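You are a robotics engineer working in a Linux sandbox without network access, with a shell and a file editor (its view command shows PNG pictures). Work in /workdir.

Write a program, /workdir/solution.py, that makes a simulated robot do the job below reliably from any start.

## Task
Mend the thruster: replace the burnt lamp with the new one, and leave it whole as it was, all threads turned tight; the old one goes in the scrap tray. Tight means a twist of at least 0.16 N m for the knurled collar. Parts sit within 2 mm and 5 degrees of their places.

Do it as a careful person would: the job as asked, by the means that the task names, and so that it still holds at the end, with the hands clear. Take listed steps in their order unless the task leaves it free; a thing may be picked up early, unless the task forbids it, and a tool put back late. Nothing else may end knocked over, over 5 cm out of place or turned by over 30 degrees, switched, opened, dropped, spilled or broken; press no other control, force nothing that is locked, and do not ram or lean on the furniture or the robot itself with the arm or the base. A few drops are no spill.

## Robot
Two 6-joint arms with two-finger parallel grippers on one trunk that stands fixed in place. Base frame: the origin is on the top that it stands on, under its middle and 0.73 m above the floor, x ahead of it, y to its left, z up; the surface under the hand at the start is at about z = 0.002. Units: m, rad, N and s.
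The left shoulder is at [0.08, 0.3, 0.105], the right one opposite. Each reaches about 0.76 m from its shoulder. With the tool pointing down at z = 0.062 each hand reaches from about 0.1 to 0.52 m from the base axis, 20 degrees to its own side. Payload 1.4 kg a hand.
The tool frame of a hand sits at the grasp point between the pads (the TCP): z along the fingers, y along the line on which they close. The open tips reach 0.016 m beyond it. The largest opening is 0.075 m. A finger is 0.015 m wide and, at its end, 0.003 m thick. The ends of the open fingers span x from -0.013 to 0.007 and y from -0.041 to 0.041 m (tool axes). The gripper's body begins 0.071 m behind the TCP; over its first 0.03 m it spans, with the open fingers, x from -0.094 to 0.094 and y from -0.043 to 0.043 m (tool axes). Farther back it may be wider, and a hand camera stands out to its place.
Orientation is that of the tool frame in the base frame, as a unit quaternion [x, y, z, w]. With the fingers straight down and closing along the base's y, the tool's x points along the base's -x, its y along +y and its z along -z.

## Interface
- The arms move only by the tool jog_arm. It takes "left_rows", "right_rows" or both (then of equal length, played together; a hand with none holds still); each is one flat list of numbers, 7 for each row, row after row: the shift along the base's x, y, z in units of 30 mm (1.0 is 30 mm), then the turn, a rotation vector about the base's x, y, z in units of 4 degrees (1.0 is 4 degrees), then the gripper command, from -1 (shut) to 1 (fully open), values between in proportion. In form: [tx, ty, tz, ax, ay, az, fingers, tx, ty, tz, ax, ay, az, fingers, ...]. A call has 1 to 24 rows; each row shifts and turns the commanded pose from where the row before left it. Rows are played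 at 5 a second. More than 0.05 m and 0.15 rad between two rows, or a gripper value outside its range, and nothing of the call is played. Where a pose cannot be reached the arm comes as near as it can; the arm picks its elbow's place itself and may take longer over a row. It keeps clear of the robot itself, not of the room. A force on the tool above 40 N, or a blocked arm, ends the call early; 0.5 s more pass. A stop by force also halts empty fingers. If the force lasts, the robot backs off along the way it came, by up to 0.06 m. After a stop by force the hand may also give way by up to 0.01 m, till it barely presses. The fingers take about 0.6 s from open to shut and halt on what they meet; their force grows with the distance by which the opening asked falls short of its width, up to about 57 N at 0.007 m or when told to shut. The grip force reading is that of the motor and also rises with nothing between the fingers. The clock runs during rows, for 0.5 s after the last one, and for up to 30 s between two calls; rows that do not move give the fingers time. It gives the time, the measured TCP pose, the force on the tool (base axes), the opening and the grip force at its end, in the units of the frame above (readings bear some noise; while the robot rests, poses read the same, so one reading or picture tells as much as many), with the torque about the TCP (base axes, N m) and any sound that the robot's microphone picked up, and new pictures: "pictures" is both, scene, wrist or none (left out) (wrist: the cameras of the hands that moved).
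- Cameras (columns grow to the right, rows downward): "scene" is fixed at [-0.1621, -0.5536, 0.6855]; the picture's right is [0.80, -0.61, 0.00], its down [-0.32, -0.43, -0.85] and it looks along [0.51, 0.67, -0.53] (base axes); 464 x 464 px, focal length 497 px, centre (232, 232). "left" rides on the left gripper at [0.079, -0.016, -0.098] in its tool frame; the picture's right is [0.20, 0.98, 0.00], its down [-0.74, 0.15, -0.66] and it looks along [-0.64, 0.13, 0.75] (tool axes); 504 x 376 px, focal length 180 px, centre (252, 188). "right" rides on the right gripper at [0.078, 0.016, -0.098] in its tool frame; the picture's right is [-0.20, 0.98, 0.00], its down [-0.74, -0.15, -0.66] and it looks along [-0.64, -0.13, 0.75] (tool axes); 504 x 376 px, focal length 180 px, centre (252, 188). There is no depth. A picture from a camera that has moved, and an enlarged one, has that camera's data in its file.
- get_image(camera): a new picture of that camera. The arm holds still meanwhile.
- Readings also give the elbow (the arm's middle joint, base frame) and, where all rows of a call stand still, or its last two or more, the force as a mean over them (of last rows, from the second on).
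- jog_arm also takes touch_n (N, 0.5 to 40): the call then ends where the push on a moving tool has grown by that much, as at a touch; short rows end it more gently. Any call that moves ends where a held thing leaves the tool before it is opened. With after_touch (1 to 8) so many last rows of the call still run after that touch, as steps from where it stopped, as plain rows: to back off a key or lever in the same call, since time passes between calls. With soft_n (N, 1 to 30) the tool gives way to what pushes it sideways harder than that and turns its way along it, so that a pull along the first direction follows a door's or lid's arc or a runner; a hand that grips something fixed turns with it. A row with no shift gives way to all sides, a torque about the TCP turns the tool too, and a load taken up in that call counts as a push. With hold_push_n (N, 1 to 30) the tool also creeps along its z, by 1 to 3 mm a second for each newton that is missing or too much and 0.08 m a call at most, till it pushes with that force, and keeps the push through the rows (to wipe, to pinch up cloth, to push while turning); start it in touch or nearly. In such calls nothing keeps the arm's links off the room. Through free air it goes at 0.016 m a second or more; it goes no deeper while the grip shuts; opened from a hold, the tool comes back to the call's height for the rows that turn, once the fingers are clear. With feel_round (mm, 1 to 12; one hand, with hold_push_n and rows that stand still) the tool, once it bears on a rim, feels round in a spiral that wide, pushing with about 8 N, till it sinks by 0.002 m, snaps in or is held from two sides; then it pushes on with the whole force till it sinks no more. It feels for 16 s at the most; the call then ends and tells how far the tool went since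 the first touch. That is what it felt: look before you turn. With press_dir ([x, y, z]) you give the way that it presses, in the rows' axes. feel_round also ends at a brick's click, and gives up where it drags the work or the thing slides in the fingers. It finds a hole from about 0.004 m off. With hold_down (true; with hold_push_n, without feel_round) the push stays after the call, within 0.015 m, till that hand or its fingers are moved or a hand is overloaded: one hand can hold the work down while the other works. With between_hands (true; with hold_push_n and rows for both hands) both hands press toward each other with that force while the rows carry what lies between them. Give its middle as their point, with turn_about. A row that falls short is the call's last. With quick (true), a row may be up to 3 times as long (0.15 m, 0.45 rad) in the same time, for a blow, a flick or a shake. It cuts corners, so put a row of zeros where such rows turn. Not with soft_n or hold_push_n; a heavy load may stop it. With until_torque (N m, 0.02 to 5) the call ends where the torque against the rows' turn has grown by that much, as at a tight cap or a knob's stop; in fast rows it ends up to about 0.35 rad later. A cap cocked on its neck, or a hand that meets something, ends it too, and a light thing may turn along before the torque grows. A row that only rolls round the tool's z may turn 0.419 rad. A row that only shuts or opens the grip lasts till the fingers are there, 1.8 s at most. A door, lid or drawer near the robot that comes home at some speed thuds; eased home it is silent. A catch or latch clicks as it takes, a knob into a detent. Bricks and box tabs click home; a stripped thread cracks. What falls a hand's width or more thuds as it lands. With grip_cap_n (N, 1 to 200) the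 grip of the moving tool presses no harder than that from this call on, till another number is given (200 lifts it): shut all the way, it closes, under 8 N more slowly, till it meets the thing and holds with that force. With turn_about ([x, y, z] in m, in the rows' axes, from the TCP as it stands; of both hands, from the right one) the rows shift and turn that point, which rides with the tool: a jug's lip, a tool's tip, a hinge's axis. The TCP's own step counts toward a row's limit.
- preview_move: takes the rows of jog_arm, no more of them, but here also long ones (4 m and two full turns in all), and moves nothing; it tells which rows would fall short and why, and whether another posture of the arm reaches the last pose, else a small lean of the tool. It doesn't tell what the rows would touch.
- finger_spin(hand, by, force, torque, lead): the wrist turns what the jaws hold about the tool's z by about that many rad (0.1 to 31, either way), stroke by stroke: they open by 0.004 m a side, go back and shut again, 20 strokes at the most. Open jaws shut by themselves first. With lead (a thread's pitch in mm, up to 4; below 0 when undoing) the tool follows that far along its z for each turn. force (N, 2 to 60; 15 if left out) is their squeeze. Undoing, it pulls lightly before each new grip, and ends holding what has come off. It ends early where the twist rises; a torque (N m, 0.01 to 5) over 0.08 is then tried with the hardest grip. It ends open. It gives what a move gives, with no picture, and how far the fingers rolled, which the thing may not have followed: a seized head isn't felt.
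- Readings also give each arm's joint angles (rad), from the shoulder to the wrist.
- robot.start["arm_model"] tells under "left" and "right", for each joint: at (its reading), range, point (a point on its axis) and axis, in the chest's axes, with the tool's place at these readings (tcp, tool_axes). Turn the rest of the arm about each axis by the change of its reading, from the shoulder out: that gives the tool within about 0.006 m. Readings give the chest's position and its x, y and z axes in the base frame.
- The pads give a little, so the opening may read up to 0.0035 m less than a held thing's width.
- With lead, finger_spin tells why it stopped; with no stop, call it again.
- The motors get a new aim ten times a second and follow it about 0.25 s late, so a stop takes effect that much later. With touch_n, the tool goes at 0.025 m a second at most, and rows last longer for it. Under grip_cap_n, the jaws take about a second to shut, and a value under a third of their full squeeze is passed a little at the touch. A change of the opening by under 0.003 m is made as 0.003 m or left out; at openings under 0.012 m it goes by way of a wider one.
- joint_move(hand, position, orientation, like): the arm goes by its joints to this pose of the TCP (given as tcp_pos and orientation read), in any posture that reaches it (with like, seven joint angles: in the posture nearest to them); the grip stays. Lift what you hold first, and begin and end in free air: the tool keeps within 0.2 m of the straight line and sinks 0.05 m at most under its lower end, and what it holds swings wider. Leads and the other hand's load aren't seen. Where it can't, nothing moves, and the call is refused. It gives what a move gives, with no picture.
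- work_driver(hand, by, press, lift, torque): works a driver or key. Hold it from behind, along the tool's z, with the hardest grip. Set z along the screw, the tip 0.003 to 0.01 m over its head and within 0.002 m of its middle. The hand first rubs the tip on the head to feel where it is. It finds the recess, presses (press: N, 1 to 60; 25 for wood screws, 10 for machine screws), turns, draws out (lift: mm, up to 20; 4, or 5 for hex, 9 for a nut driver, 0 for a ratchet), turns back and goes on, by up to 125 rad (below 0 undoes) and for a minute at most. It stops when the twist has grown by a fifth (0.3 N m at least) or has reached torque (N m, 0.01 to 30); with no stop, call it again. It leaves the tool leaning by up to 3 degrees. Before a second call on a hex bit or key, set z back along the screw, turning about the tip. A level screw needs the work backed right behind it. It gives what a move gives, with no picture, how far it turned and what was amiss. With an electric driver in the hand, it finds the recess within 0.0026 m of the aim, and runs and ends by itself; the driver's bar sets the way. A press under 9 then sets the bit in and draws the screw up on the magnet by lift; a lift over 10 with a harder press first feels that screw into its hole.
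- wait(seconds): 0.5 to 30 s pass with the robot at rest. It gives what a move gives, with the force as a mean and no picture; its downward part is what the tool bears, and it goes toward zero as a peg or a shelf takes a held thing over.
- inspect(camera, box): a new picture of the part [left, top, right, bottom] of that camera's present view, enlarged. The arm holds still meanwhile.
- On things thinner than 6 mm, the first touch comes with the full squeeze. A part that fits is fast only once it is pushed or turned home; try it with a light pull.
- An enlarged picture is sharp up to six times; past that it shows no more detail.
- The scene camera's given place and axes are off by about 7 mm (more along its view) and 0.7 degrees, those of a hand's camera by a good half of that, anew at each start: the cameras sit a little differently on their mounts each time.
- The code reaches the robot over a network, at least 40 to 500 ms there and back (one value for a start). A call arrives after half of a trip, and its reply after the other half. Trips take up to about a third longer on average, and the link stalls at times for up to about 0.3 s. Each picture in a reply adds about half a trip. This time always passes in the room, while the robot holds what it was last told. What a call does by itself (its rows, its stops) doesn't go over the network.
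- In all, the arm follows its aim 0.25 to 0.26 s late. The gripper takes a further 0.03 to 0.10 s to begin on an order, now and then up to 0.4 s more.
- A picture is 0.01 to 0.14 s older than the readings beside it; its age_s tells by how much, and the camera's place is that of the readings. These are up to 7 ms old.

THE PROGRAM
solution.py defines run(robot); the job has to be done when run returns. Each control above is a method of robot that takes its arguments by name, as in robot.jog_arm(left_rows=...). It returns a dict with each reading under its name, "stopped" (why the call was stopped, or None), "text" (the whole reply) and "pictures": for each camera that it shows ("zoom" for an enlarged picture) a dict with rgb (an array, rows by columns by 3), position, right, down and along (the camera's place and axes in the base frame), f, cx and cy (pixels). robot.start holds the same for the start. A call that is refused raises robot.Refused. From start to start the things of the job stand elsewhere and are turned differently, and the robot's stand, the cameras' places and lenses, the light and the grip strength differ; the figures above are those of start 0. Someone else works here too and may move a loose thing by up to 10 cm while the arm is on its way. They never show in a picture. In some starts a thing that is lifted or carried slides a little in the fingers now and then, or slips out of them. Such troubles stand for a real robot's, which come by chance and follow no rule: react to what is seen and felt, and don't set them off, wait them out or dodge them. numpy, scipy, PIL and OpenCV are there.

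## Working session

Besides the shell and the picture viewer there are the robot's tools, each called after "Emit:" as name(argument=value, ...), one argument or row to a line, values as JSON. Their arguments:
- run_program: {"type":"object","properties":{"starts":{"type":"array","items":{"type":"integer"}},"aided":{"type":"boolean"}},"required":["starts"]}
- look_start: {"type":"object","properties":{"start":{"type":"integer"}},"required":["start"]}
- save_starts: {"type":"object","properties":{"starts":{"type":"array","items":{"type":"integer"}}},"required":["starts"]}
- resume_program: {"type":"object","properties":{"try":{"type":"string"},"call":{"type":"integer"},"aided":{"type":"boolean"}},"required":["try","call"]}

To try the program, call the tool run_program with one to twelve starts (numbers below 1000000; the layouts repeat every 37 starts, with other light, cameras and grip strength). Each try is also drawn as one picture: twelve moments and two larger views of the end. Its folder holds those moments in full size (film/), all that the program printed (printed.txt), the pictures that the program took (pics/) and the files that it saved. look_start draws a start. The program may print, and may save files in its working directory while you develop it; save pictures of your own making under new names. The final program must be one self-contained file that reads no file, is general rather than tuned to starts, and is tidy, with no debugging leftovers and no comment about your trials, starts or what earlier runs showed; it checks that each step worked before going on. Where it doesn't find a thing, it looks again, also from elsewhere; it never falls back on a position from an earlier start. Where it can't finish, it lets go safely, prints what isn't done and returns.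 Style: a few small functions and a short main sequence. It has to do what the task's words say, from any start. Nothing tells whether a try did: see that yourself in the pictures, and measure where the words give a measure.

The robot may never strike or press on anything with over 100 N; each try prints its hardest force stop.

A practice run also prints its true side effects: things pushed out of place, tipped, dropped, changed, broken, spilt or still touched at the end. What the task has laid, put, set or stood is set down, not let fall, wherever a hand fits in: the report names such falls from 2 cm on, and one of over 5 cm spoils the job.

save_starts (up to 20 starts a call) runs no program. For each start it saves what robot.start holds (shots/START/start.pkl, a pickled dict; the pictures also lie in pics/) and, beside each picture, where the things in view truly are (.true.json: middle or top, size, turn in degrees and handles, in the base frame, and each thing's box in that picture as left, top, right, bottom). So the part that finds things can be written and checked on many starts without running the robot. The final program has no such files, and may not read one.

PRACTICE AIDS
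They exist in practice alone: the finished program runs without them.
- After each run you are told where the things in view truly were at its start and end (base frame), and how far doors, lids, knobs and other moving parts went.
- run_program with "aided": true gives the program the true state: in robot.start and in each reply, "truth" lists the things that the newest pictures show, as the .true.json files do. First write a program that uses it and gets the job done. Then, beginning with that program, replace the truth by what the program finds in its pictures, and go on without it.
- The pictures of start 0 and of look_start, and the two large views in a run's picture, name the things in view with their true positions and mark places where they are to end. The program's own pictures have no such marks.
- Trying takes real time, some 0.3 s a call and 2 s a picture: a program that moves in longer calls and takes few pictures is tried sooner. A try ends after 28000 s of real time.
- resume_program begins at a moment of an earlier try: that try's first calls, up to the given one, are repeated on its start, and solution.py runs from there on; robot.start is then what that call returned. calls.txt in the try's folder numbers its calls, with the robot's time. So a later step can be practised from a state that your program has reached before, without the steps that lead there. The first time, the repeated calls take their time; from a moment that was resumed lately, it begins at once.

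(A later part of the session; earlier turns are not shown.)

```bash
cd /workdir; sed -n 1,420p solution.py
```

```text
"""Replaces the thruster's burnt lamp, with the left arm.

The arm's readings are off by degrees, so the hand camera takes its bearings from the ruling of the cutting mat.
The round parts are measured by laying their outlines on enlarged pictures, both at rest and in the hand.
A pose is a 4 x 4 matrix; that of a part sits at the middle of its foot, that of the neck at its top.
"""
from collections import namedtuple
from operator import itemgetter

import cv2
import numpy as np
from scipy.optimize import least_squares
from scipy.spatial.transform import Rotation as Rot

MAT_Z, CELL, PLATE_Z, NECK_Z, TRAVEL_Z = 0.002, 0.01, 0.016, 0.114, 0.178
TRAY_FLOOR_Z, TRAY_RIM_Z, TRAY_SIZE = 0.0065, 0.024, np.array([0.1, 0.08])
UP = np.array([0.0, 0.0, 1.0])
PLAN = np.dstack(np.meshgrid(np.arange(0.05, 0.62, 0.002), np.arange(-0.2, 0.48, 0.002), 0.0, indexing="ij"))

# The hand, in the tool's axes. It leans outward at work, since the wrist can't point it straight down that high.
CAMERA_AT = np.array([0.0786, -0.0164, -0.0975])
CAMERA_AXES = Rot.from_quat([-0.2722, -0.2212, 0.5913, 0.7262]).as_matrix()
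TIP_CORNER, PAD = np.array([0.005, 0.0015, 0.016]), np.array([0, 0, 0.016])
HULL = np.array([(x, y, z) for x in np.linspace(-0.094, 0.094, 9) for y in (-0.045, 0, 0.045) for z in (-0.071, -0.13)]
                + [(x, y, -0.19) for x in (-0.08, 0) for y in (-0.04, 0.04)]
                + [t * CAMERA_AT + (1 - t) * PAD for t in (0.2, 0.4, 0.6, 0.8)])
JAWS = np.array([(x, y, z) for x in (-0.006, 0.006) for y in (-1, -0.7, 0.7, 1) for z in (0.016, 0.008, 0, -0.008)])
OPEN, LEAN, LEANS = 0.075, np.radians(15), np.radians(range(-50, 51, 10))
WRIST, STRETCH, ELBOW = np.array([0, 0, -0.2]), 0.458, 0.075

# Where the hand goes to look round: distance and bearing from the shoulder (zero for over the thruster), and spin.
LOOKOUTS = [(0.2, -5, 0), (0.2, -25, 0), (0.23, -55, 0), (0.3, -25, 0), (0, 0, -70), (0, 0, 70), (0.3, 0, 0),
            (0.22, -40, 90), (0.33, -45, 70), (0.32, -55, 0), (0.36, -35, 0), (0.3, -15, -70), (0.2, -20, -70),
            (0.17, 0, 0), (0.17, -20, 60)]

# Colours as log red/green, log blue/green and log brightness, each less the mat's, and how far they may stray.
RED = (1.3, -0.39, -0.2), (0.4, 0.25, 0.9)
ORANGE = (0.87, -1.0, -0.1), (0.3, 0.45, 0.9)
BRASS = (0.55, -1.2, -0.3), (0.25, 0.4, 0.9)
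GREEN = (-0.55, -0.75, -0.75), (0.4, 0.3, 0.7)
CREAM = (0.33, -0.65, 0.55), (0.25, 0.45, 0.6)
PALE = (0.29, -0.35, 0.4), (0.2, 0.2, 0.7)
SOOT = (0.42, -0.5, -1.1), (0.25, 0.25, 0.6)

# Sections of the round parts, as (radius, height) from the foot's inside round the outside to the top's inside.
LAMP = np.array([(0, 0), (9.95, 0), (9.95, 18.05), (9.7, 18.6), (0, 18.6)]) / 1000
CAGE = np.array([(10.5, 5), (10.5, 0), (15.05, 0), (15.05, 13.95), (13, 13.95)]) / 1000
DOME = np.array([(16.5, 5), (16.5, 0), (21.05, 0), (21.05, 3), (18.05, 3)]
                + [(18.05 * np.cos(a), 18.3 + 16.8 * np.sin(a)) for a in np.radians(range(0, 91, 5))]) / 1000
COLLAR = np.array([(23.1, 5), (23.1, 0), (27.5, 0), (27.5, 13.9), (26, 15.5), (18.25, 15.5), (18.25, 13)]) / 1000
HEAD = np.r_[COLLAR[:5], [(0.01805, 0.0155)], DOME[5:] + [0, 0.0075]]
NECK = np.array([(0, -8.1), (22, -8.1), (22, -1.1), (21, 0), (10.25, 0), (10.25, -5)]) / 1000
BODY = np.array([(27, -80), (27, -15), (22, -8)]) / 1000

# colours: by the height at which they show; grip: the pads' ends over the foot; seat: the foot over the neck's top in
# the whole thruster; rests: the tilts at which the part can lie when it has toppled.
Part = namedtuple("Part", "profile radius height colours grip seat rests")
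PARTS = {
    "neck": Part(NECK, 0.022, 0, {-0.003: BRASS}, 0, 0, ()),
    "head": Part(HEAD, 0.0275, 0.043, {0.026: ORANGE}, 0, -0.0075, ()),
    "burnt lamp": Part(LAMP, 0.01, 0.0186, {0.01: SOOT}, 0.0115, -0.0083, (90,)),
    "new lamp": Part(LAMP, 0.01, 0.0186, {0.003: GREEN, 0.018: CREAM}, 0.012, -0.0083, (90, 180)),
    "cage": Part(CAGE, 0.015, 0.022, {0.01: PALE}, 0.005, 0, (90, 170)),
    "dome": Part(DOME, 0.021, 0.035, {0.018: ORANGE}, 0.009, 0, (99, 126, 156, 180)),
    "collar": Part(COLLAR, 0.0275, 0.0155, {0.015: PALE}, 0.004, -0.0075, (90, 180)),
}
# The heights over the neck at which a part's foot is still well clear, and only just clear, of a close fit.
APPROACH = {"new lamp": (0.02, 0.003), "cage": (0.02, 0.013), "dome": (0.03, 0.018), "collar": (0.042, 0.008)}
COVERS = {"dome": "collar", "cage": "dome", "burnt lamp": "cage"}  # what lies over each part in the whole thruster
THREAD = 0.006  # how far the collar travels on its thread
SHARE = itemgetter(1)


class Trouble(Exception):
    """The job can't go on."""


class Missed(Exception):
    """A part is not where the hand needs it; the step has to begin again."""


# ---------------------------------------------------------------- geometry

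def turn(rotvec):
    return Rot.from_rotvec(rotvec).as_matrix()


def frame(place, axes=np.eye(3)):
    pose = np.eye(4)
    pose[:3, :3], pose[:3, 3] = axes, place
    return pose


def camera_pose(picture):
    axes = np.transpose([picture["right"], picture["down"], picture["along"]])
    return frame(picture["position"], Rot.from_matrix(axes).as_matrix())


def apply(pose, points):
    return np.asarray(points) @ pose[:3, :3].T + pose[:3, 3]


def gap(a, b):
    """The shift and the turn that lead from one pose to another."""
    return np.r_[b[:3, 3] - a[:3, 3], Rot.from_matrix(b[:3, :3] @ a[:3, :3].T).as_rotvec()]


def moved(pose, step):
    step = np.r_[step, 0, 0, 0]
    return frame(pose[:3, 3] + step[:3], turn(step[3:6]) @ pose[:3, :3])


def apart(a, b):
    return np.linalg.norm(np.asarray(a)[..., :2] - np.asarray(b)[..., :2], axis=-1)


def tilt(pose):
    return np.arccos(np.clip(pose[2, 2], -1, 1))


def resting(part, place, axes=np.eye(3)):
    """The pose of a part that is turned like this and touches a level top, with its middle over this place."""
    drop = np.r_[part.profile, [(0, part.height)]] @ [np.hypot(*axes[:2, 2]), -axes[2, 2]]
    return frame(place + UP * drop.max() - axes[:, 2] * [1, 1, 0] * part.height / 2, axes)


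def level(part, pose):
    """The height of a part's lowest point."""
    return pose[2, 3] - resting(part, 0 * UP, pose[:3, :3])[2, 3]


def toppled(part, place, propped=False):
    """The ways in which a part may lie at this place; one that is propped up may lean, too."""
    return [resting(part, place, turn(UP * heading) @ turn([0, angle, 0]))
            for angle in np.radians(part.rests + (23, 157) * propped)
            for heading in np.linspace(0, 2 * np.pi, int(24 * np.sin(angle) + 1), endpoint=False)]


def jostled(pose, hinge):
    """Poses near this one: higher, lower and tipped about the hinge."""
    return [moved(pose, [0, 0, rise, *angle * hinge]) for rise in np.linspace(-0.009, 0.009, 7)
            for angle in np.radians([0, -10, 10, -20, 20])]


# ---------------------------------------------------------------- pictures

def blur(image, sigma):
    return cv2.GaussianBlur(np.asarray(image, np.float32), (0, 0), sigma)


def lookup(image, uv):
    uv = uv.astype(np.float32)
    return cv2.remap(image, uv[..., 0], uv[..., 1], cv2.INTER_LINEAR)


def peaks(values, places, spacing, least):
    """The places of the three highest peaks, the highest first."""
    top = (values == cv2.dilate(values, np.ones((spacing, spacing)))) & (values > least)
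    return places[top][np.argsort(-values[top])[:3]]


class View:
    """A picture and the pose of its camera; first is the first view from the same place."""

    def __init__(self, picture, pose):
        self.rgb, self.f, self.pose, self.first = picture["rgb"], picture["f"], pose, self
        self.centre = np.array([picture["cx"], picture["cy"]]) - 0.5
        self.size = np.array(self.rgb.shape[1::-1])

    def ray(self, uv):
        return self.pose[:3, :3] @ np.r_[(uv - self.centre) / self.f, 1]

    def pixel(self, points):
        local = (np.asarray(points) - self.pose[:3, 3]) @ self.pose[:3, :3]
        return local[..., :2] / np.maximum(local[..., 2:], 1e-3) * self.f + self.centre

    def sample(self, image, points):
        return lookup(np.asarray(image, np.float32), self.pixel(points))

    def mat(self):
        r, g, b = np.moveaxis(blur(self.rgb, 1.5), -1, 0)
        return (b > 1.22 * r) & (b > 1.06 * g) & (g > 1.04 * r) & (b > 30)

    def likeness(self, colour):
        logs = np.log(blur(self.rgb, 0.6) + 8)
        r, g, b = np.moveaxis(logs - np.median(logs[self.mat()], axis=0), -1, 0)
        return np.exp(-(((np.dstack([r - g, b - g, (r + g + b) / 3]) - colour[0]) / colour[1]) ** 2).sum(-1))

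    def changes(self, points):
        """Which points of a grid look other than at first. Only the picture's top counts; below are the fingers."""
        views = self, self.first
        now, then = (view.sample(np.log(blur(view.rgb, 1) + 20), points) for view in views)
        inside = np.all([abs(view.pixel(points) / view.size - [0.5, 0.2]) < [0.49, 0.19] for view in views], (0, -1))
        return inside & (np.maximum(now - cv2.dilate(then, None), cv2.erode(then, None) - now).max(-1) > 0.2)


def bold_lines(flat, seen):
    """How far every fifth line, the bold one, lies from the middle of a plan of the ruling with 8 pixels to a cell."""
    inner = cv2.erode(np.float32(seen > 0.9), np.ones((7, 7)))
    fifths = lambda image: image[::8].sum(1).reshape(-1, 5).sum(0)
    ridges = [fifths((2 * f - np.roll(f, 3, 0) - np.roll(f, -3, 0)) * w) / (fifths(w) + 1)
              for f, w in ((flat, inner), (flat.T, inner.T))]
    return ((np.argmax(np.multiply(ridges, [1.15, 1, 1, 1, 1]), axis=1) + 2) % 5 - 2) * CELL


def fit_to_ruling(view, origin):
    """Refines the view's pose on the mat's ruling; origin is a crossing of two bold lines.
    Returns how far the bold lines lie from where origin puts them, or None without a sure fit."""
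    mask = cv2.erode(view.mat().astype(np.float32), np.ones((5, 5)))
    grey = np.log(view.rgb.sum(-1) + 30.0)
    lines = mask * np.clip(grey - blur(grey * mask, view.f / 45) / (blur(mask, view.f / 45) + 1e-6), -0.15, 0.25)
    ahead = (view.pose[:3, 3] + 0.3 * view.pose[2, 3] * view.pose[:3, 2])[:2]
    middle = origin + np.round((ahead - origin) / (5 * CELL)) * 5 * CELL
    ticks = np.arange(-240, 240) * CELL / 8
    offsets = np.meshgrid(ticks, ticks, indexing="ij")
    plane = np.dstack([offsets[0] + middle[0], offsets[1] + middle[1], 0 * offsets[0] + MAT_Z])
    k, nodes = 2 * np.pi / CELL, plane[4::8, 4::8]

    def phase(step, where):
        eye, rays = view.pose[:3, 3] + step[:3], (nodes[where] - view.pose[:3, 3]) @ turn(step[3:]).T
        return k * (eye + rays * (MAT_Z - eye[2]) / rays[:, 2:] - nodes[where])[:, :2]

    for rough in (True, True, False, False):
        flat, seen = view.sample(lines, plane), view.sample(mask, plane)
        good = blur(seen, 6)[4::8, 4::8] > 0.6
        if good.sum() < 60:
            return None
        waves = np.dstack([(blur(flat * np.cos(k * a), 7) - 1j * blur(flat * np.sin(k * a), 7))[4::8, 4::8] * good
                           for a in offsets])
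        if rough:  # the change of phase between neighbouring cells doesn't wrap round
            i, j = np.nonzero(good[:-1, :-1])
            near, far = (np.r_[i, i], np.r_[j, j]), (np.r_[i + 1, i], np.r_[j, j + 1])
            wave = waves[far] * waves[near].conj()
            weight, first = np.abs(wave) ** 0.5, np.zeros(6)
            miss = lambda s: np.r_[(weight * (phase(s, far) - phase(s, near) - np.angle(wave))).ravel(), 100 * s[:2]]
        else:
            wave = waves[good]
            wave = wave / np.maximum(np.abs(wave), np.percentile(np.abs(wave), 70) + 1e-9)
            mean = np.angle(wave.sum(0))
            weight, first = np.abs(wave), np.r_[mean / k, 0, 0, 0, 0]
            miss = lambda s: (weight * (phase(s, good) - mean - np.angle(wave / np.exp(1j * mean)))).ravel()
        weight = np.minimum(weight / (np.percentile(weight, 70) + 1e-9), 1)
        fit = least_squares(miss, first, loss="cauchy", f_scale=0.05 if rough else 0.15, x_scale=[0.2] * 3 + [1] * 3)
        view.pose = moved(view.pose, fit.x)
    if (np.abs(wave.sum(0)) < 0.85 * np.abs(wave).sum(0)).any():
        return None
    return bold_lines(view.sample(blur(lines, 1.3), plane), seen)


def fingertip(view, point):
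    """The line of sight to the dark fingertip near this point; nan where it merges with what lies behind it."""
    blue = cv2.resize(blur(view.rgb[..., 2], 0.7), None, fx=4, fy=4, interpolation=cv2.INTER_CUBIC)
    rows, columns = (np.indices(blue.shape) - 1.5) / 4
    tip = view.pixel(point) + [0, 15]
    for reach in (60, 14):
        near = (abs(columns - tip[0]) < reach) & (abs(rows - tip[1]) < reach)
        dark = near & (blue <= np.percentile(blue[near], [4, 60]).mean())
        _, labels, stats, _ = cv2.connectedComponentsWithStats(dark.astype(np.uint8))
        finger = labels == 1 + stats[1:, 4].argmax()
        top = rows[finger].min()
        tip = np.array([columns[finger & (rows < top + 2.5)].mean(), top])
    return view.ray(tip) if top > rows[near].min() + 3 else np.full(3, np.nan)


def eye_from(sightings, tips):
    """The camera's place on the hand, once each fingertip has been sighted alike against two backgrounds."""
    rays = []
    for seen in np.swapaxes(sightings, 0, 1):
        alike = max(np.linalg.norm(seen[:, None] - seen, axis=-1) < 0.002, key=np.sum)
        if alike.sum() < 2:
            return None
        rays.append(seen[alike].mean(0))
    depth, miss = np.linalg.lstsq(np.c_[-rays[0], rays[1]], tips[1] - tips[0], rcond=None)[:2]
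    return tips.mean(0) - depth @ rays / 2 if miss.sum() < 0.003 ** 2 else None


def hidden(profile, points, eye):
    """Which points, given like the eye in a part's axes, lie behind that part."""
    outer = profile[profile[:, 0].argmax():profile[:, 1].argmax() + 1]
    way = (eye - points) / np.linalg.norm(eye - points, axis=1, keepdims=True)
    path = points[:, None] + way[:, None] * np.geomspace(0.001, 0.164, 58)[:, None]
    solid = np.interp(path[..., 2], outer[:, 1], outer[:, 0], left=0, right=0)
    return (np.hypot(path[..., 0], path[..., 1]) < solid - 0.0002).any(1)


def outline(profile, eye):
    """Points on a round part's rims and flanks as the eye sees them, with their directions, in the part's axes."""
    bearing, distance = np.arctan2(eye[1], eye[0]), np.hypot(*eye[:2])
    ring = lambda r, z, a: np.c_[r * np.cos(a + bearing), r * np.sin(a + bearing), z + 0 * a]
    sides = np.diff(profile, axis=0)
    ways, points, tangents = sides / np.linalg.norm(sides, axis=1, keepdims=True), [], []
    for (r, z), side, last, way in zip(profile[1:], sides[1:], ways, ways[1:]):
        n = round(np.hypot(*side) * 1000)
        a = np.linspace(0, 2 * np.pi, int(r * 6000), endpoint=False)
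        facing = [dz * (distance * np.cos(a) - r) > dr * (eye[2] - z) for dr, dz in (last, way)]
        a = a[(facing[0] != facing[1]) | (last @ way < 0.98)]
        points.append(ring(r, z, a))
        tangents.append(ring(1, 0, a + np.pi / 2))
        grazing = (r + (eye[2] - z) * way[0] / way[1]) / distance if way[1] > 0 else 1
        for sign in (-1, 1) if n and abs(grazing) < 1 else ():
            t, a = (np.arange(n) + 0.5) / n, np.full(n, sign * np.arccos(grazing))
            points.append(ring(r + side[0] * t, z + side[1] * t, a))
            tangents.append(ring(*way, a))
    return np.vstack(points), np.vstack(tangents)


def trace(view, profile, pose, others):
    """An outline as far as the view shows it: its points in the part's axes, their pixels and normals."""
    eye = view.pose[:3, 3]
    points, tangents = outline(profile, apply(np.linalg.inv(pose), eye))
    uv = view.pixel(apply(pose, points))
    along = view.pixel(apply(pose, points + 1e-4 * tangents)) - uv
    seen = ((uv > 2) & (uv < view.size - 3)).all(1)
    for other, place in [(profile, pose), *others]:
        back = np.linalg.inv(place)
        seen &= ~hidden(other, apply(back @ pose, points), apply(back, eye))
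    normals = along[:, ::-1] * [1, -1] / np.linalg.norm(along, axis=1, keepdims=True)
    return points[seen], uv[seen], normals[seen]


def edges(view, sigma, uv, normals):
    """The change of colour across an outline, at a row of pixels for each point; the mat's ruling doesn't count."""
    soft = blur(np.sqrt(view.rgb + 10.0) * 20, sigma)
    amid_mat = cv2.erode(cv2.dilate(np.float32(view.mat()), np.ones((9, 9))), np.ones((19, 19)))
    across, down = (lookup(cv2.Sobel(soft, cv2.CV_32F, *way) / 8, uv) for way in ((1, 0), (0, 1)))
    nx, ny = normals.T[:, :, None, None]
    square, aslant = np.linalg.norm([across * nx + down * ny, down * nx - across * ny], axis=-1)
    return np.maximum(square - 0.7 * aslant, 0) * sigma * (1 - lookup(amid_mat, uv))


def coverage(profile, found):
    """The share of an outline's points that were found; it counts for less where few of them are in sight."""
    return found.sum(0) / max(len(found), 9000 * profile[:, 0].max())


def snap(view, profile, guess, others, loose):
    """Draws an outline onto the nearest edges; only a loose part may rise or tilt.
    Returns its pose and the share of the outline that was found."""
    posed = lambda s: moved(guess, [*0.01 * s[:3] * [1, 1, loose], *0.1 * loose * guess[:3, :2] @ s[3:]])
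    pose, step = guess, np.zeros(5)
    for window in (5, 3, 2, 1.5):
        points, uv, normals = trace(view, profile, pose, others)
        if len(points) < 40:
            return guess, 0
        offsets = np.arange(-window, window + 0.01, 0.125)
        strength = edges(view, 1.0, uv[:, None] + normals[:, None] * offsets[:, None], normals)
        best = (strength * np.exp(-0.5 * (offsets / window) ** 2 * (window > 2))).argmax(1)
        peak = strength.max(1) * (best > 0) * (best < len(offsets) - 1)
        goal, weight = uv + normals * offsets[best, None], np.clip(peak / 4 - 0.4, 0, 1)
        miss = lambda s: ((view.pixel(apply(posed(s), points)) - goal) * normals).sum(1)
        step = least_squares(lambda s: np.r_[weight * miss(s), 0.5 * s], step, loss="cauchy", f_scale=0.25 * window).x
        pose = posed(step)
    return pose, coverage(profile, np.minimum(3 * weight, 1) * (abs(miss(step)) < 0.8))


def rough_fits(view, profile, guess, reach, others):
    """The poses within reach of the guess at which an outline about meets the picture's edges, and how well."""
    points, _, normals = trace(view, profile, guess, others)
    if len(points) < 40:
        return []
    ticks = np.linspace(-reach, reach, 49)
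    shifts = np.dstack(np.meshgrid(ticks, ticks, 0))
    pace = max(1.5, reach / 24 * view.f / np.linalg.norm(guess[:3, 3] - view.pose[:3, 3]))
    strength = edges(view, pace, view.pixel(apply(guess, points)[:, None] + shifts.reshape(-1, 3)), normals)
    match = coverage(profile, strength / (strength + 6)).reshape(49, 49)
    return [(moved(guess, top[:3]), top[3]) for top in peaks(match, np.dstack([shifts, match]), 5, 0.7 * match.max())]


def fit_part(view, profile, guesses, reach, others, loose):
    """The pose near any of the guesses that suits the picture best, and the share of its outline that was found."""
    rough = sorted((fit for guess in guesses for fit in rough_fits(view, profile, guess, reach, others)), key=SHARE)
    return max((snap(view, profile, start, others, loose) for start, _ in [(guesses[0], 0)] + rough[-8:]), key=SHARE)


def edge_on(view, pose):
    """Whether the view shows neither end of a part."""
    sight = pose[:3, 3] - view.pose[:3, 3]
    return abs(sight @ pose[:3, 2]) < 0.15 * np.linalg.norm(sight)


def believable(view, part, guess, pose, share):
    """Whether a fit is sure enough, and leaves the part on the level where it was guessed. A fit that topples it
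    needs more, and a sight of its rims: seen edge-on, an outline is a mere box, which any corner suits."""
    sure = share >= 0.5 and not edge_on(view, pose) if tilt(pose) > tilt(guess) + 0.5 else share >= 0.4
    return sure and abs(level(part, pose) - level(part, guess)) < 0.012


def coloured_spots(view, part, z, cells):
    """The places, among these cells of PLAN, where patches of the part's colours and size suggest that it stands or
    lies at this height. Patches that are new come first, then islands, which have mat or tray all round them."""
    plane = PLAN + UP * (z + part.height / 2)
    ground = view.sample(view.mat() | (view.likeness(RED) > 0.2), plane)
    _, labels, boxes, _ = cv2.connectedComponentsWithStats(np.uint8(ground < 0.5))
    islands = (boxes[labels, 2:4].max(-1) * 0.002 < 2 * (part.radius + part.height)) & (z < NECK_Z / 2)
    flats = [view.sample(view.likeness(colour), PLAN + UP * (z + height)) for height, colour in part.colours.items()]
    patches = np.min([blur(flat, part.radius * 300) - blur(flat, part.radius * 900) for flat in flats], 0)
    merits = [blur(cells * view.changes(plane) * sum(flats), part.radius * 400),
              patches + blur(islands * (1 + 4 * sum(flats)), part.radius * 400)]
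    return np.vstack([peaks(merit, PLAN + UP * z, 15, np.where(cells, 0.03, np.inf)) for merit in merits])


def right_way_round(view, name, pose):
    """The new lamp's and the cage's outlines fit either way round; the lamp's foot is green, the cage's is smooth.
    Where the view leaves it in doubt, the pose stays as it is."""
    ends = np.array([0, PARTS[name].profile[:, 1].max()])
    near = np.linalg.norm(apply(pose, np.outer(ends, UP)) - view.pose[:3, 3], axis=1).argmin()
    ring = [(0.0075 * np.cos(a), 0.0075 * np.sin(a), ends[near]) for a in np.linspace(0, 2 * np.pi, 96)]
    if name == "cage":
        shades = view.sample(np.log(blur(view.rgb.sum(-1) + 1, 1)), apply(pose, [ring]))[0]
        foot = np.median(abs(shades - np.roll(shades, 3))) < (0.05 if near else 0.09)
    else:
        red, green, _ = view.sample(blur(view.rgb, 3), apply(pose, [[UP * ends[near]]]))[0, 0]
        foot = green > 1.25 * red
    return pose if foot == (near == 0) or edge_on(view, pose) else pose @ frame(ends[1] * UP, turn([np.pi, 0, 0]))


def tray_in(view):
    """The pose of the tray's floor, with x along its length, if the view shows the whole tray."""
    red = view.sample(view.likeness(RED), PLAN + UP * 0.013) > 0.3
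    for blob in cv2.findContours(red.astype(np.uint8), cv2.RETR_EXTERNAL, cv2.CHAIN_APPROX_NONE)[0]:
```

```bash
cd /workdir; sed -n 420,830p solution.py
```

```text
    for blob in cv2.findContours(red.astype(np.uint8), cv2.RETR_EXTERNAL, cv2.CHAIN_APPROX_NONE)[0]:
        (column, row), sides, angle = cv2.minAreaRect(blob)
        if 0.072 < min(sides) * 0.002 < 0.125 and 0.092 < max(sides) * 0.002 < 0.145:
            heading = np.radians(90 * (sides[0] > sides[1]) - angle)
            return frame(PLAN[round(row), round(column)] + UP * TRAY_FLOOR_Z, turn(UP * heading))
    return None


# ---------------------------------------------------------------- the arm

class Arm:
    """The arm's kinematics."""

    def __init__(self, model, chest):
        self.used = np.any(model["axis"], axis=1)
        axes, points, self.home, self.range = (np.array(model[k])[self.used] for k in ("axis", "point", "at", "range"))
        self.axes, self.points = axes / np.linalg.norm(axes, axis=1, keepdims=True), points + chest
        self.tool = frame(np.add(model["tcp"], chest), Rot.from_matrix(np.transpose(model["tool_axes"])).as_matrix())

    def chain(self, q):
        pose, links = np.eye(4), []
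        for axis, point, angle in zip(self.axes, self.points, q - self.home):
            links.append((pose[:3, :3] @ axis, apply(pose, point)))
            axes = turn(axis * angle)
            pose = pose @ frame(point - axes @ point, axes)
        return pose @ self.tool, links

    def pose(self, q):
        return self.chain(q)[0]

    def motors(self, q):
        return np.array([point for _, point in self.chain(q)[1]])

    def joints(self, pose, q):
        for _ in range(30):
            now, links = self.chain(q)
            jacobian = np.array([np.r_[np.cross(axis, now[:3, 3] - point), axis] for axis, point in links]).T
            step = np.linalg.solve(jacobian, gap(now, pose))
            q = q + step * min(1, 0.4 / (np.abs(step).max() + 1e-12))
            q[2] = max(q[2], 0.5)  # the elbow keeps its bend
            if np.abs(step).max() < 1e-4:
                break
        return q


class Hand:
    """The left hand in the mat's frame. q are the joints as read, aim as commanded; bias makes either true."""

    def __init__(self, robot):
        self.robot, self.arm = robot, Arm(robot.start["arm_model"]["left"], robot.start["chest position"])
        self.shoulder, self.mount = self.arm.points[0, :2], frame(CAMERA_AT, CAMERA_AXES)
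        self.lens, self.origin, self.biases = robot.start["pictures"]["left"], None, []
        self.bias, self.jaws, self.idle, self.held_width, self.blocked = np.zeros(6), 1.0, 0.0, 0.0, False
        self.read(robot.start)
        self.aim, self.camera_to_tool = self.q, np.linalg.inv(camera_pose(self.lens)) @ self.pose

    def read(self, reply):
        pose = frame(reply["left_tcp_pos"], Rot.from_quat(reply["left_orientation"]).as_matrix())
        self.q = self.arm.joints(pose, np.array(reply["left_joint angles"])[self.arm.used])
        self.width, self.force, self.torque = reply["left_width"], reply["left_force"][2], reply["left_ft_torque"][2]

    @property
    def pose(self):
        return self.arm.pose(self.q + self.bias)

    @property
    def goal(self):
        return self.arm.pose(self.aim + self.bias)

    def stance(self, place, spin=0.0, lean=LEAN):
        """The pose with the pads' ends at this place, leaning outward and then spun about the vertical."""
        out = place[:2] - self.shoulder
        axes = turn(UP * (np.arctan2(out[1], out[0]) + spin)) @ turn([0, np.pi - lean, 0])
        return frame(place - axes @ PAD, axes)

    def overhead(self, pose):
        """The way-point over a pose: high enough to clear the thruster, and not too near the shoulder."""
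        pad = apply(pose, PAD)
        outward = (pad[:2] - self.shoulder) * max(0, 0.17 / apart(pad, self.shoulder) - 1)
        return moved(pose, [*outward, max(0, TRAVEL_Z - pad[2])])

    def route(self, pose):
        """The stops on the way to a pose: over the thruster if it is far, unwinding the hand if it is a wide turn."""
        shift, spin = np.linalg.norm(gap(self.pose, pose).reshape(2, 3) * [[1, 1, 0], [1, 1, 1]], axis=1)
        stops = [self.overhead(self.pose), self.overhead(pose)] if shift > 0.02 or spin > 0.5 else []
        if spin > 1.6:
            stops.insert(1, self.stance((apply(stops[0], PAD) + apply(stops[1], PAD)) / 2))
        return stops + [pose]

    def too_far(self, pose):
        return np.linalg.norm(apply(pose, WRIST) - [*self.shoulder, self.arm.points[1, 2]]) > STRETCH

    def can_reach(self, pose):
        if self.too_far(pose):
            return False
        q = self.arm.joints(pose, self.arm.home) - self.bias
        return (q > self.arm.range[:, 0] + 0.03).all() and (q < self.arm.range[:, 1] - 0.03).all()

    def reach(self, pose, near):
        """The joint readings for this pose; the tool leans farther outward where the arm's limits demand it."""
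        q = near + self.bias
        for _ in range(300):
            if not self.too_far(pose):
                q = self.arm.joints(pose, q)
                if q[3] - self.bias[3] < self.arm.range[3, 1] - 0.015:
                    return q - self.bias
            out = np.r_[apply(pose, WRIST)[:2] - self.shoulder, 0]
            pose = moved(pose, np.r_[0, 0, 0, 0.005 * np.cross(out, UP) / np.linalg.norm(out)])
        raise Trouble("a place is out of reach")

    def rows(self, poses, fine=True):
        """A row for each pose, or several for a long step if they are to be fine, and the aim at their end."""
        rows, aim = [], self.aim
        for pose in poses:
            last, aim = self.arm.pose(aim), self.reach(pose, aim)
            step = gap(last, self.arm.pose(aim))
            n = fine * int(max(np.linalg.norm(step[:3]) / 0.04, np.linalg.norm(step[3:]) / 0.14)) + 1
            rows += [*step[:3] / n / 0.03, *np.degrees(step[3:]) / n / 4, self.jaws] * n
        return [float(x) for x in rows], aim

    def meets_body(self, pose):
        """Asks the robot whether the arm would come within a centimetre of its own body on the way down to a pose."""
        pose = moved(pose, [*0.01 * (self.shoulder - pose[:2, 3]) / apart(self.shoulder, pose[:2, 3]), -0.003])
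        rows, _ = self.rows(self.route(moved(pose, UP * 0.04)) + [pose], fine=False)
        return "robot's body" in self.robot.preview_move(left_rows=rows)["text"]

    def follow(self, poses, rest=0, **options):
        """Goes through the poses and rests for some rows. Returns whether the arm got through."""
        rows, self.aim = self.rows(poses)
        rows += [0.0, 0.0, 0.0, 0.0, 0.0, 0.0, float(self.jaws)] * rest
        for first in range(0, len(rows), 7 * 24):
            reply = self.robot.jog_arm(left_rows=rows[first:first + 7 * 24], pictures="none", **options)
            self.read(reply)
            slipped = self.width < self.held_width - 0.005
            if slipped or reply["stopped"] or "out of reach" in reply["text"]:
                self.aim, self.blocked = self.q, "left the tool" not in reply["text"]
                if slipped:
                    self.grip(self.held_width + 0.013)
                    raise Missed("it slipped out of the fingers")
                return False
        return True

    def move(self, pose, pace=0.025):
        start, self.aim = self.pose, self.q
        step = gap(start, pose)
        n = int(max(np.linalg.norm(step[:3]) / pace, np.linalg.norm(step[3:]) / 0.11)) + 1
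        through = self.follow([moved(start, step * (i + 1) / n) for i in range(n)], rest=1)
        self.idle += 0.2 * through * (self.force - self.idle)
        return through

    def travel(self, pose):
        for stop in self.route(pose):
            for tries in range(3):
                if np.abs(gap(self.pose, stop)).max() < 0.002 or self.move(stop):
                    break
                if self.blocked or tries == 2:
                    raise Trouble("the arm was stopped on its way")

    def swing(self, centre, angle, rise=0.0, **options):
        """Turns the hand about the vertical through centre; it rises during the first rows."""
        start, n = moved(self.goal, -centre), int(abs(angle) / 0.12) + 1
        return self.follow([frame(centre + UP * rise * min(1, i / 3), turn(UP * angle * i / n)) @ start
                            for i in range(1, n + 1)], **options)

    def settle(self, pose, within=0.0007, watch=False):
        """Makes up for what the soft joints fall short, unless something is in the way.
        The joints' play doesn't show in their readings, so for a close fit the camera has to watch."""
        for _ in range(10):
            if watch:
                self.look()
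            miss = gap(self.pose, pose)
            there = np.hypot(*miss[:2]) < within and abs(miss[2]) < 0.001 and np.linalg.norm(miss[3:]) < 0.015
            if there or self.force > self.idle + 8:
                return
            self.follow([moved(self.goal, 0.8 * miss)])

    def steer(self, pose, step, patience=2):
        """Goes straight up or down to the pose, step by step, till something bears against it so many times.
        Returns the height that is left."""
        way = np.sign(gap(self.pose, pose)[2])
        load = way * (self.idle - self.force)
        for _ in range(60):
            miss = gap(self.pose, pose)
            if way * miss[2] < 0 or patience == 0:
                break
            ahead = 0 if load > 3 else way * min(step, max(0.002, way * miss[2] / 2))
            if not self.follow([moved(self.goal, np.r_[0.5 * miss[:2], ahead, 0.3 * miss[3:]])]):
                break
            load = way * (self.idle - self.force)
            patience -= load > 3 and way * (miss[2] - gap(self.pose, pose)[2]) < 0.0007
        return way * gap(self.pose, pose)[2]

    def grip(self, width, force=20):
        self.jaws, self.held_width = 2 * min(width, OPEN) / OPEN - 1, 0.0
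        self.follow([], rest=4, grip_cap_n=force)

    def view(self, picture):
        self.q = self.arm.joints(camera_pose(picture) @ self.camera_to_tool, self.q)
        return View(picture, self.pose @ self.mount)

    def look(self):
        """A whole picture; where it shows enough of the mat, it corrects the hand's pose.
        The ruling repeats, so the mean bias decides between its squares; a single wrong fit then doesn't last."""
        view = self.view(self.robot.get_image(camera="left")["pictures"]["left"])
        off = fit_to_ruling(view, np.zeros(2) if self.origin is None else self.origin)
        view.sure = off is not None
        if not view.sure:
            view.pose = self.pose @ self.mount
            return view
        if self.origin is None:
            self.origin, off = off, 0
        usual = apply(self.arm.pose(self.q + np.mean(self.biases or [self.bias], axis=0)), self.mount[:3, 3])
        view.pose[:2, 3] = usual[:2] + (view.pose[:2, 3] - off - usual[:2] + 2.5 * CELL) % (5 * CELL) - 2.5 * CELL
        self.bias = self.arm.joints(view.pose @ np.linalg.inv(self.mount), self.q + self.bias) - self.q
        self.biases.append(self.bias)
        return view

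    def zoom(self, points):
        """An enlarged picture that takes in these points."""
        whole = View(self.lens, self.pose @ self.mount)
        uv = whole.pixel(points)
        half = whole.size / 2 * np.clip((np.ptp(uv, axis=0) / whole.size).max(), 1 / 6, 1)
        middle = np.clip((uv.min(0) + uv.max(0)) / 2, half, whole.size - half)
        box = [round(x) for x in np.r_[middle - half, middle + half]]
        return self.view(self.robot.inspect(camera="left", box=box)["pictures"]["zoom"])

    def find_eye(self, sightings):
        """Adds a sighting of the fingertips to the earlier ones. Returns the camera's place, if they tell it."""
        view = self.zoom(apply(self.pose, [PAD + [0, y, 0] for y in (-0.06, 0.06)]))
        view.pose = frame(CAMERA_AT, CAMERA_AXES)
        tips = (TIP_CORNER + [0, self.width / 2, 0]) * [[1, -1, 1], [1, 1, 1]]
        sightings.append([fingertip(view, tip) for tip in tips])
        return eye_from(sightings, tips)


# ---------------------------------------------------------------- the bench

class Bench:
    """Where the things are: at has the parts' poses, stack names those on the thruster, hold is the held one's pose
    in the tool's axes, and bare marks the cells of PLAN that were seen as bare mat."""

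    def __init__(self, hand):
        self.hand, self.at, self.tray = hand, {}, None
        self.stack, self.held, self.hold = ["neck", "burnt lamp", "cage", "dome", "collar"], None, None
        self.bare, self.first_views = np.zeros(PLAN.shape[:2], bool), {}

    def place(self, name):
        return self.at[name][:3, 3]

    def seat(self, name):
        return self.place("neck") + UP * PARTS[name].seat

    def lying(self):
        return [name for name in self.at if self.place(name)[2] < NECK_Z / 2]

    def by_plate(self, name, place):
        """Whether a part at this place may be on the thruster's base plate, or lean on it."""
        return bool("neck" in self.at and place[2] < NECK_Z / 2
                    and apart(place, self.place("neck")) < 0.07 + PARTS[name].radius)

    def outward(self, name):
        """The direction away from the thruster for a part by its plate, and zero for any other."""
        away = (self.place(name) - self.place("neck")) * [1, 1, 0]
        return away / np.linalg.norm(away) if self.by_plate(name, self.place(name)) else 0 * away

    def off_tray(self, points):
        """How far points lie outside the tray's rim; below zero they are within it."""
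        return (abs(apply(np.linalg.inv(self.tray), points)[..., :2]) - TRAY_SIZE / 2).max(-1)

    def finger_room(self, name, grasp):
        """How far the open fingers round a part stay from the tray's wall, up to 4 mm; below zero they cross it."""
        jaws, side = apply(grasp, JAWS * [1, PARTS[name].radius + 0.012, 1]), np.sign(self.off_tray(apply(grasp, PAD)))
        return (side * self.off_tray(jaws[jaws[:, 2] < TRAY_RIM_Z + 0.003])).min(initial=0.004)

    def move_thruster(self, place):
        for name in self.stack:
            self.at[name] = frame([*place[:2], self.place(name)[2] if name in self.at else NECK_Z + PARTS[name].seat])

    def measure(self, name, reach=0.005, guess=None, loose=False, rivals=()):
        """Looks for a part near its last place or a guess, and notes where it is. Returns whether it was there.
        Where the guess fits poorly, the rivals are tried, and for a loose part the poses next to it."""
        hand, part = self.hand, PARTS[name]
        if self.held:
            self.at[self.held] = hand.pose @ self.hold
        guess = self.at[name] if guess is None else guess
        rim = (part.radius + reach) * np.array([(np.cos(a), np.sin(a), 0) for a in np.arange(0, 6.2, 0.5)])
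        view = hand.zoom(apply(guess, np.r_[rim - UP * 0.004, rim + UP * (part.height + 0.002)]))
        others = [(PARTS[other].profile, pose) for other, pose in self.at.items()
                  if other != name and apart(pose[:3, 3], guess[:3, 3]) < 0.08]
        if self.by_plate(name, guess[:3, 3]):
            others.append((BODY, self.at["neck"]))
        pose, share = fit_part(view, part.profile, [guess], reach, others, loose)
        rivals = [*rivals, *jostled(guess, hand.pose[:3, 1])] if loose else rivals
        if rivals and share < 0.52:
            pose, share = max((pose, share), fit_part(view, part.profile, rivals, reach, others, True), key=SHARE)
        if not believable(view, part, guess, pose, share):
            return False
        self.at[name] = pose
        if name == self.held:
            self.hold = np.linalg.inv(hand.pose) @ pose
        elif (name == "new lamp" and rivals) or (name == "cage" and tilt(pose) > 0.15):
            self.at[name] = right_way_round(view, name, pose)
        return True

    def corners(self):
        """The near right and the far left corner of the mat, with a margin. The leaflet and the wall stand there."""
        rows, columns = self.bare.sum(1), self.bare.sum(0)
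        mat = PLAN[rows > rows.max() / 5][:, columns > columns.max() / 5, :2]
        return mat[0, 0] - 0.05, mat[-1, -1] + 0.05

    def vacant(self, name):
        """The cells of PLAN, short of the leaflet and the wall, that no other part takes."""
        others = [apart(PLAN, self.place(other)) > 0.024 for other in self.lying() if other != name]
        return np.all([(PLAN[..., :2] < self.corners()[1]).all(-1), *others], axis=0)

    def room(self, pose):
        """How far the hand, and its camera's line of sight, stay from all but the things between the fingers."""
        hull, (near, far) = apply(pose, HULL), self.corners()
        lying = [(self.place(name), 0.03, 0.05) for name in self.lying()] + [(self.tray[:3, 3], 0.06, 0.03)]
        neck = self.place("neck")
        columns = [(neck, 0.03, 0.165), (neck, 0.06, 0.04), (self.hand.shoulder, 0.045, 0.2)]
        columns += [column for column in lying if apart(column[0], apply(pose, PAD)) > 0.025]
        gaps = [apart(hull[hull[:, 2] < top], middle).min(initial=1) - radius for middle, radius, top in columns]
        return min(*gaps, *far - hull[:, :2].max(0), hull[hull[:, 2] < 0.1, 1].min(initial=1) - near[1])

    def ease(self, pose):
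        """The room for the whole arm, up to 25 mm, on its way down to a pose on the bench; -1 where it can't go."""
        hand = self.hand
        if apply(pose, HULL)[:, 2].min() < 0.009 or not all(map(hand.can_reach, (pose, moved(pose, UP * 0.035)))):
            return -1
        low, high = (hand.arm.motors(hand.reach(stop, hand.arm.home)) for stop in (pose, hand.overhead(pose)))
        elbow = self.corners()[1][1] - ELBOW - max(low[2, 1], high[2, 1])
        wrist = max(apart(low[4], self.place("neck")) - 0.1, 3 * (low[4, 2] - 0.175))
        return min(self.room(pose), elbow, wrist, 0.025)

    def best_spin(self, place):
        """The hand's spin for work at this place."""
        spins = np.radians(range(-105, 106, 15)) if place[2] < NECK_Z / 2 else [0]
        return max(spins, key=lambda spin: self.ease(self.hand.stance(place + UP * 0.005, spin)) - 0.003 * abs(spin))

    def lose(self, name):
        """Forgets where a part is, so that it will be searched for; the collar can't stray from its thread."""
        if name != "collar" or name not in self.stack:
            self.at.pop(name, None)
            self.stack = [other for other in self.stack if other != name]

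    def see_held(self):
        """Measures the held part. Returns whether it sits in the fingers about as it was meant to."""
        meant = np.linalg.inv(self.hand.stance(UP * PARTS[self.held].grip))
        return (self.measure(self.held, 0.005, loose=True) and -0.0025 < self.hold[2, 3] - meant[2, 3] < 0.005
                and np.linalg.norm(self.hold[:3, 2] - meant[:3, 2]) < 0.14)

    def carrying(self, place, spin=0.0, lean=None):
        """The hand's pose that has the held part's foot at this place.
        Unless the hand's lean is given, it rights the part as far as it safely can."""
        axes = self.hand.stance(place, spin, LEAN if lean is None else lean)[:3, :3]
        if lean is None:
            axes = turn(np.clip(np.cross(axes @ self.hold[:3, 2], UP), -0.25, 0.25)) @ axes
        return frame(place - axes @ self.hold[:3, 3], axes)

    def lookouts(self):
        """Views of the bench from one place after another."""
        for number, (radius, bearing, spin) in enumerate(LOOKOUTS):
            if radius:
                post = self.hand.shoulder + radius * turn(UP * np.radians(bearing))[:2, 0]
            elif "neck" in self.at:
                post = self.place("neck")[:2]
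            self.hand.travel(self.hand.stance(np.r_[post, 0.185], *np.radians([spin, 12])))
            view = self.hand.look()
            if view.sure:
                self.bare |= view.sample(view.mat(), PLAN + UP * MAT_Z) > 0.5
                view.first = self.first_views.setdefault(number, view)
                yield view

    def spot_thruster(self, view, name):
        """Tries the places at which the view shows the colour of this part of the thruster."""
        spots = coloured_spots(view, PARTS[name], NECK_Z + PARTS[name].seat, self.vacant(name))
        found = any(self.measure(name, 0.014, frame(spot)) for spot in spots)
        if found:
            self.move_thruster(self.at.pop(name)[:3, 3])
        return found

    def spot(self, view, name):
        """Tries the places at which the view shows a loose part's colours, and then the thruster's top."""
        part, cells = PARTS[name], self.vacant(name)
        if "neck" not in self.at:
            return any(self.measure(name, 0.014, frame(spot)) for spot in coloured_spots(view, part, MAT_Z, cells))
        neck, eye = self.place("neck"), view.pose[:3, 3]
        sights = np.array([PLAN + (eye - PLAN) * height / eye[2] for height in np.arange(0.02, 0.14, 0.01)])
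        for spot in coloured_spots(view, part, MAT_Z, cells & (apart(sights, neck).min(0) > 0.025)):
            propped = self.by_plate(name, spot)
            if propped:
                spot[2] = (MAT_Z + PLATE_Z) / 2
            elif self.tray is not None and self.off_tray(spot) < 0:
                spot[2] = TRAY_FLOOR_Z
            if self.measure(name, 0.014, frame(spot), propped, toppled(part, spot, propped)):
                return True
        aloft = [neck] if name == "collar" else coloured_spots(view, part, NECK_Z, apart(PLAN, neck) < 0.02)
        return any(self.measure(name, 0.014, frame(spot), True, toppled(part, spot)) for spot in aloft)

    def search(self, name):
        if not any(self.spot(view, name) for view in self.lookouts()):
            raise Trouble(f"the {name} is nowhere to be seen")

    def search_thruster(self):
        marks = ["head"] if "collar" in self.stack else [name for name in ("dome", "neck") if name in self.stack]
        if not any(self.spot_thruster(view, name) for view in self.lookouts() for name in marks):
            raise Trouble("the thruster is nowhere to be seen")

    def search_tray(self):
        self.tray = next((tray for tray in map(tray_in, self.lookouts()) if tray is not None), None)
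```

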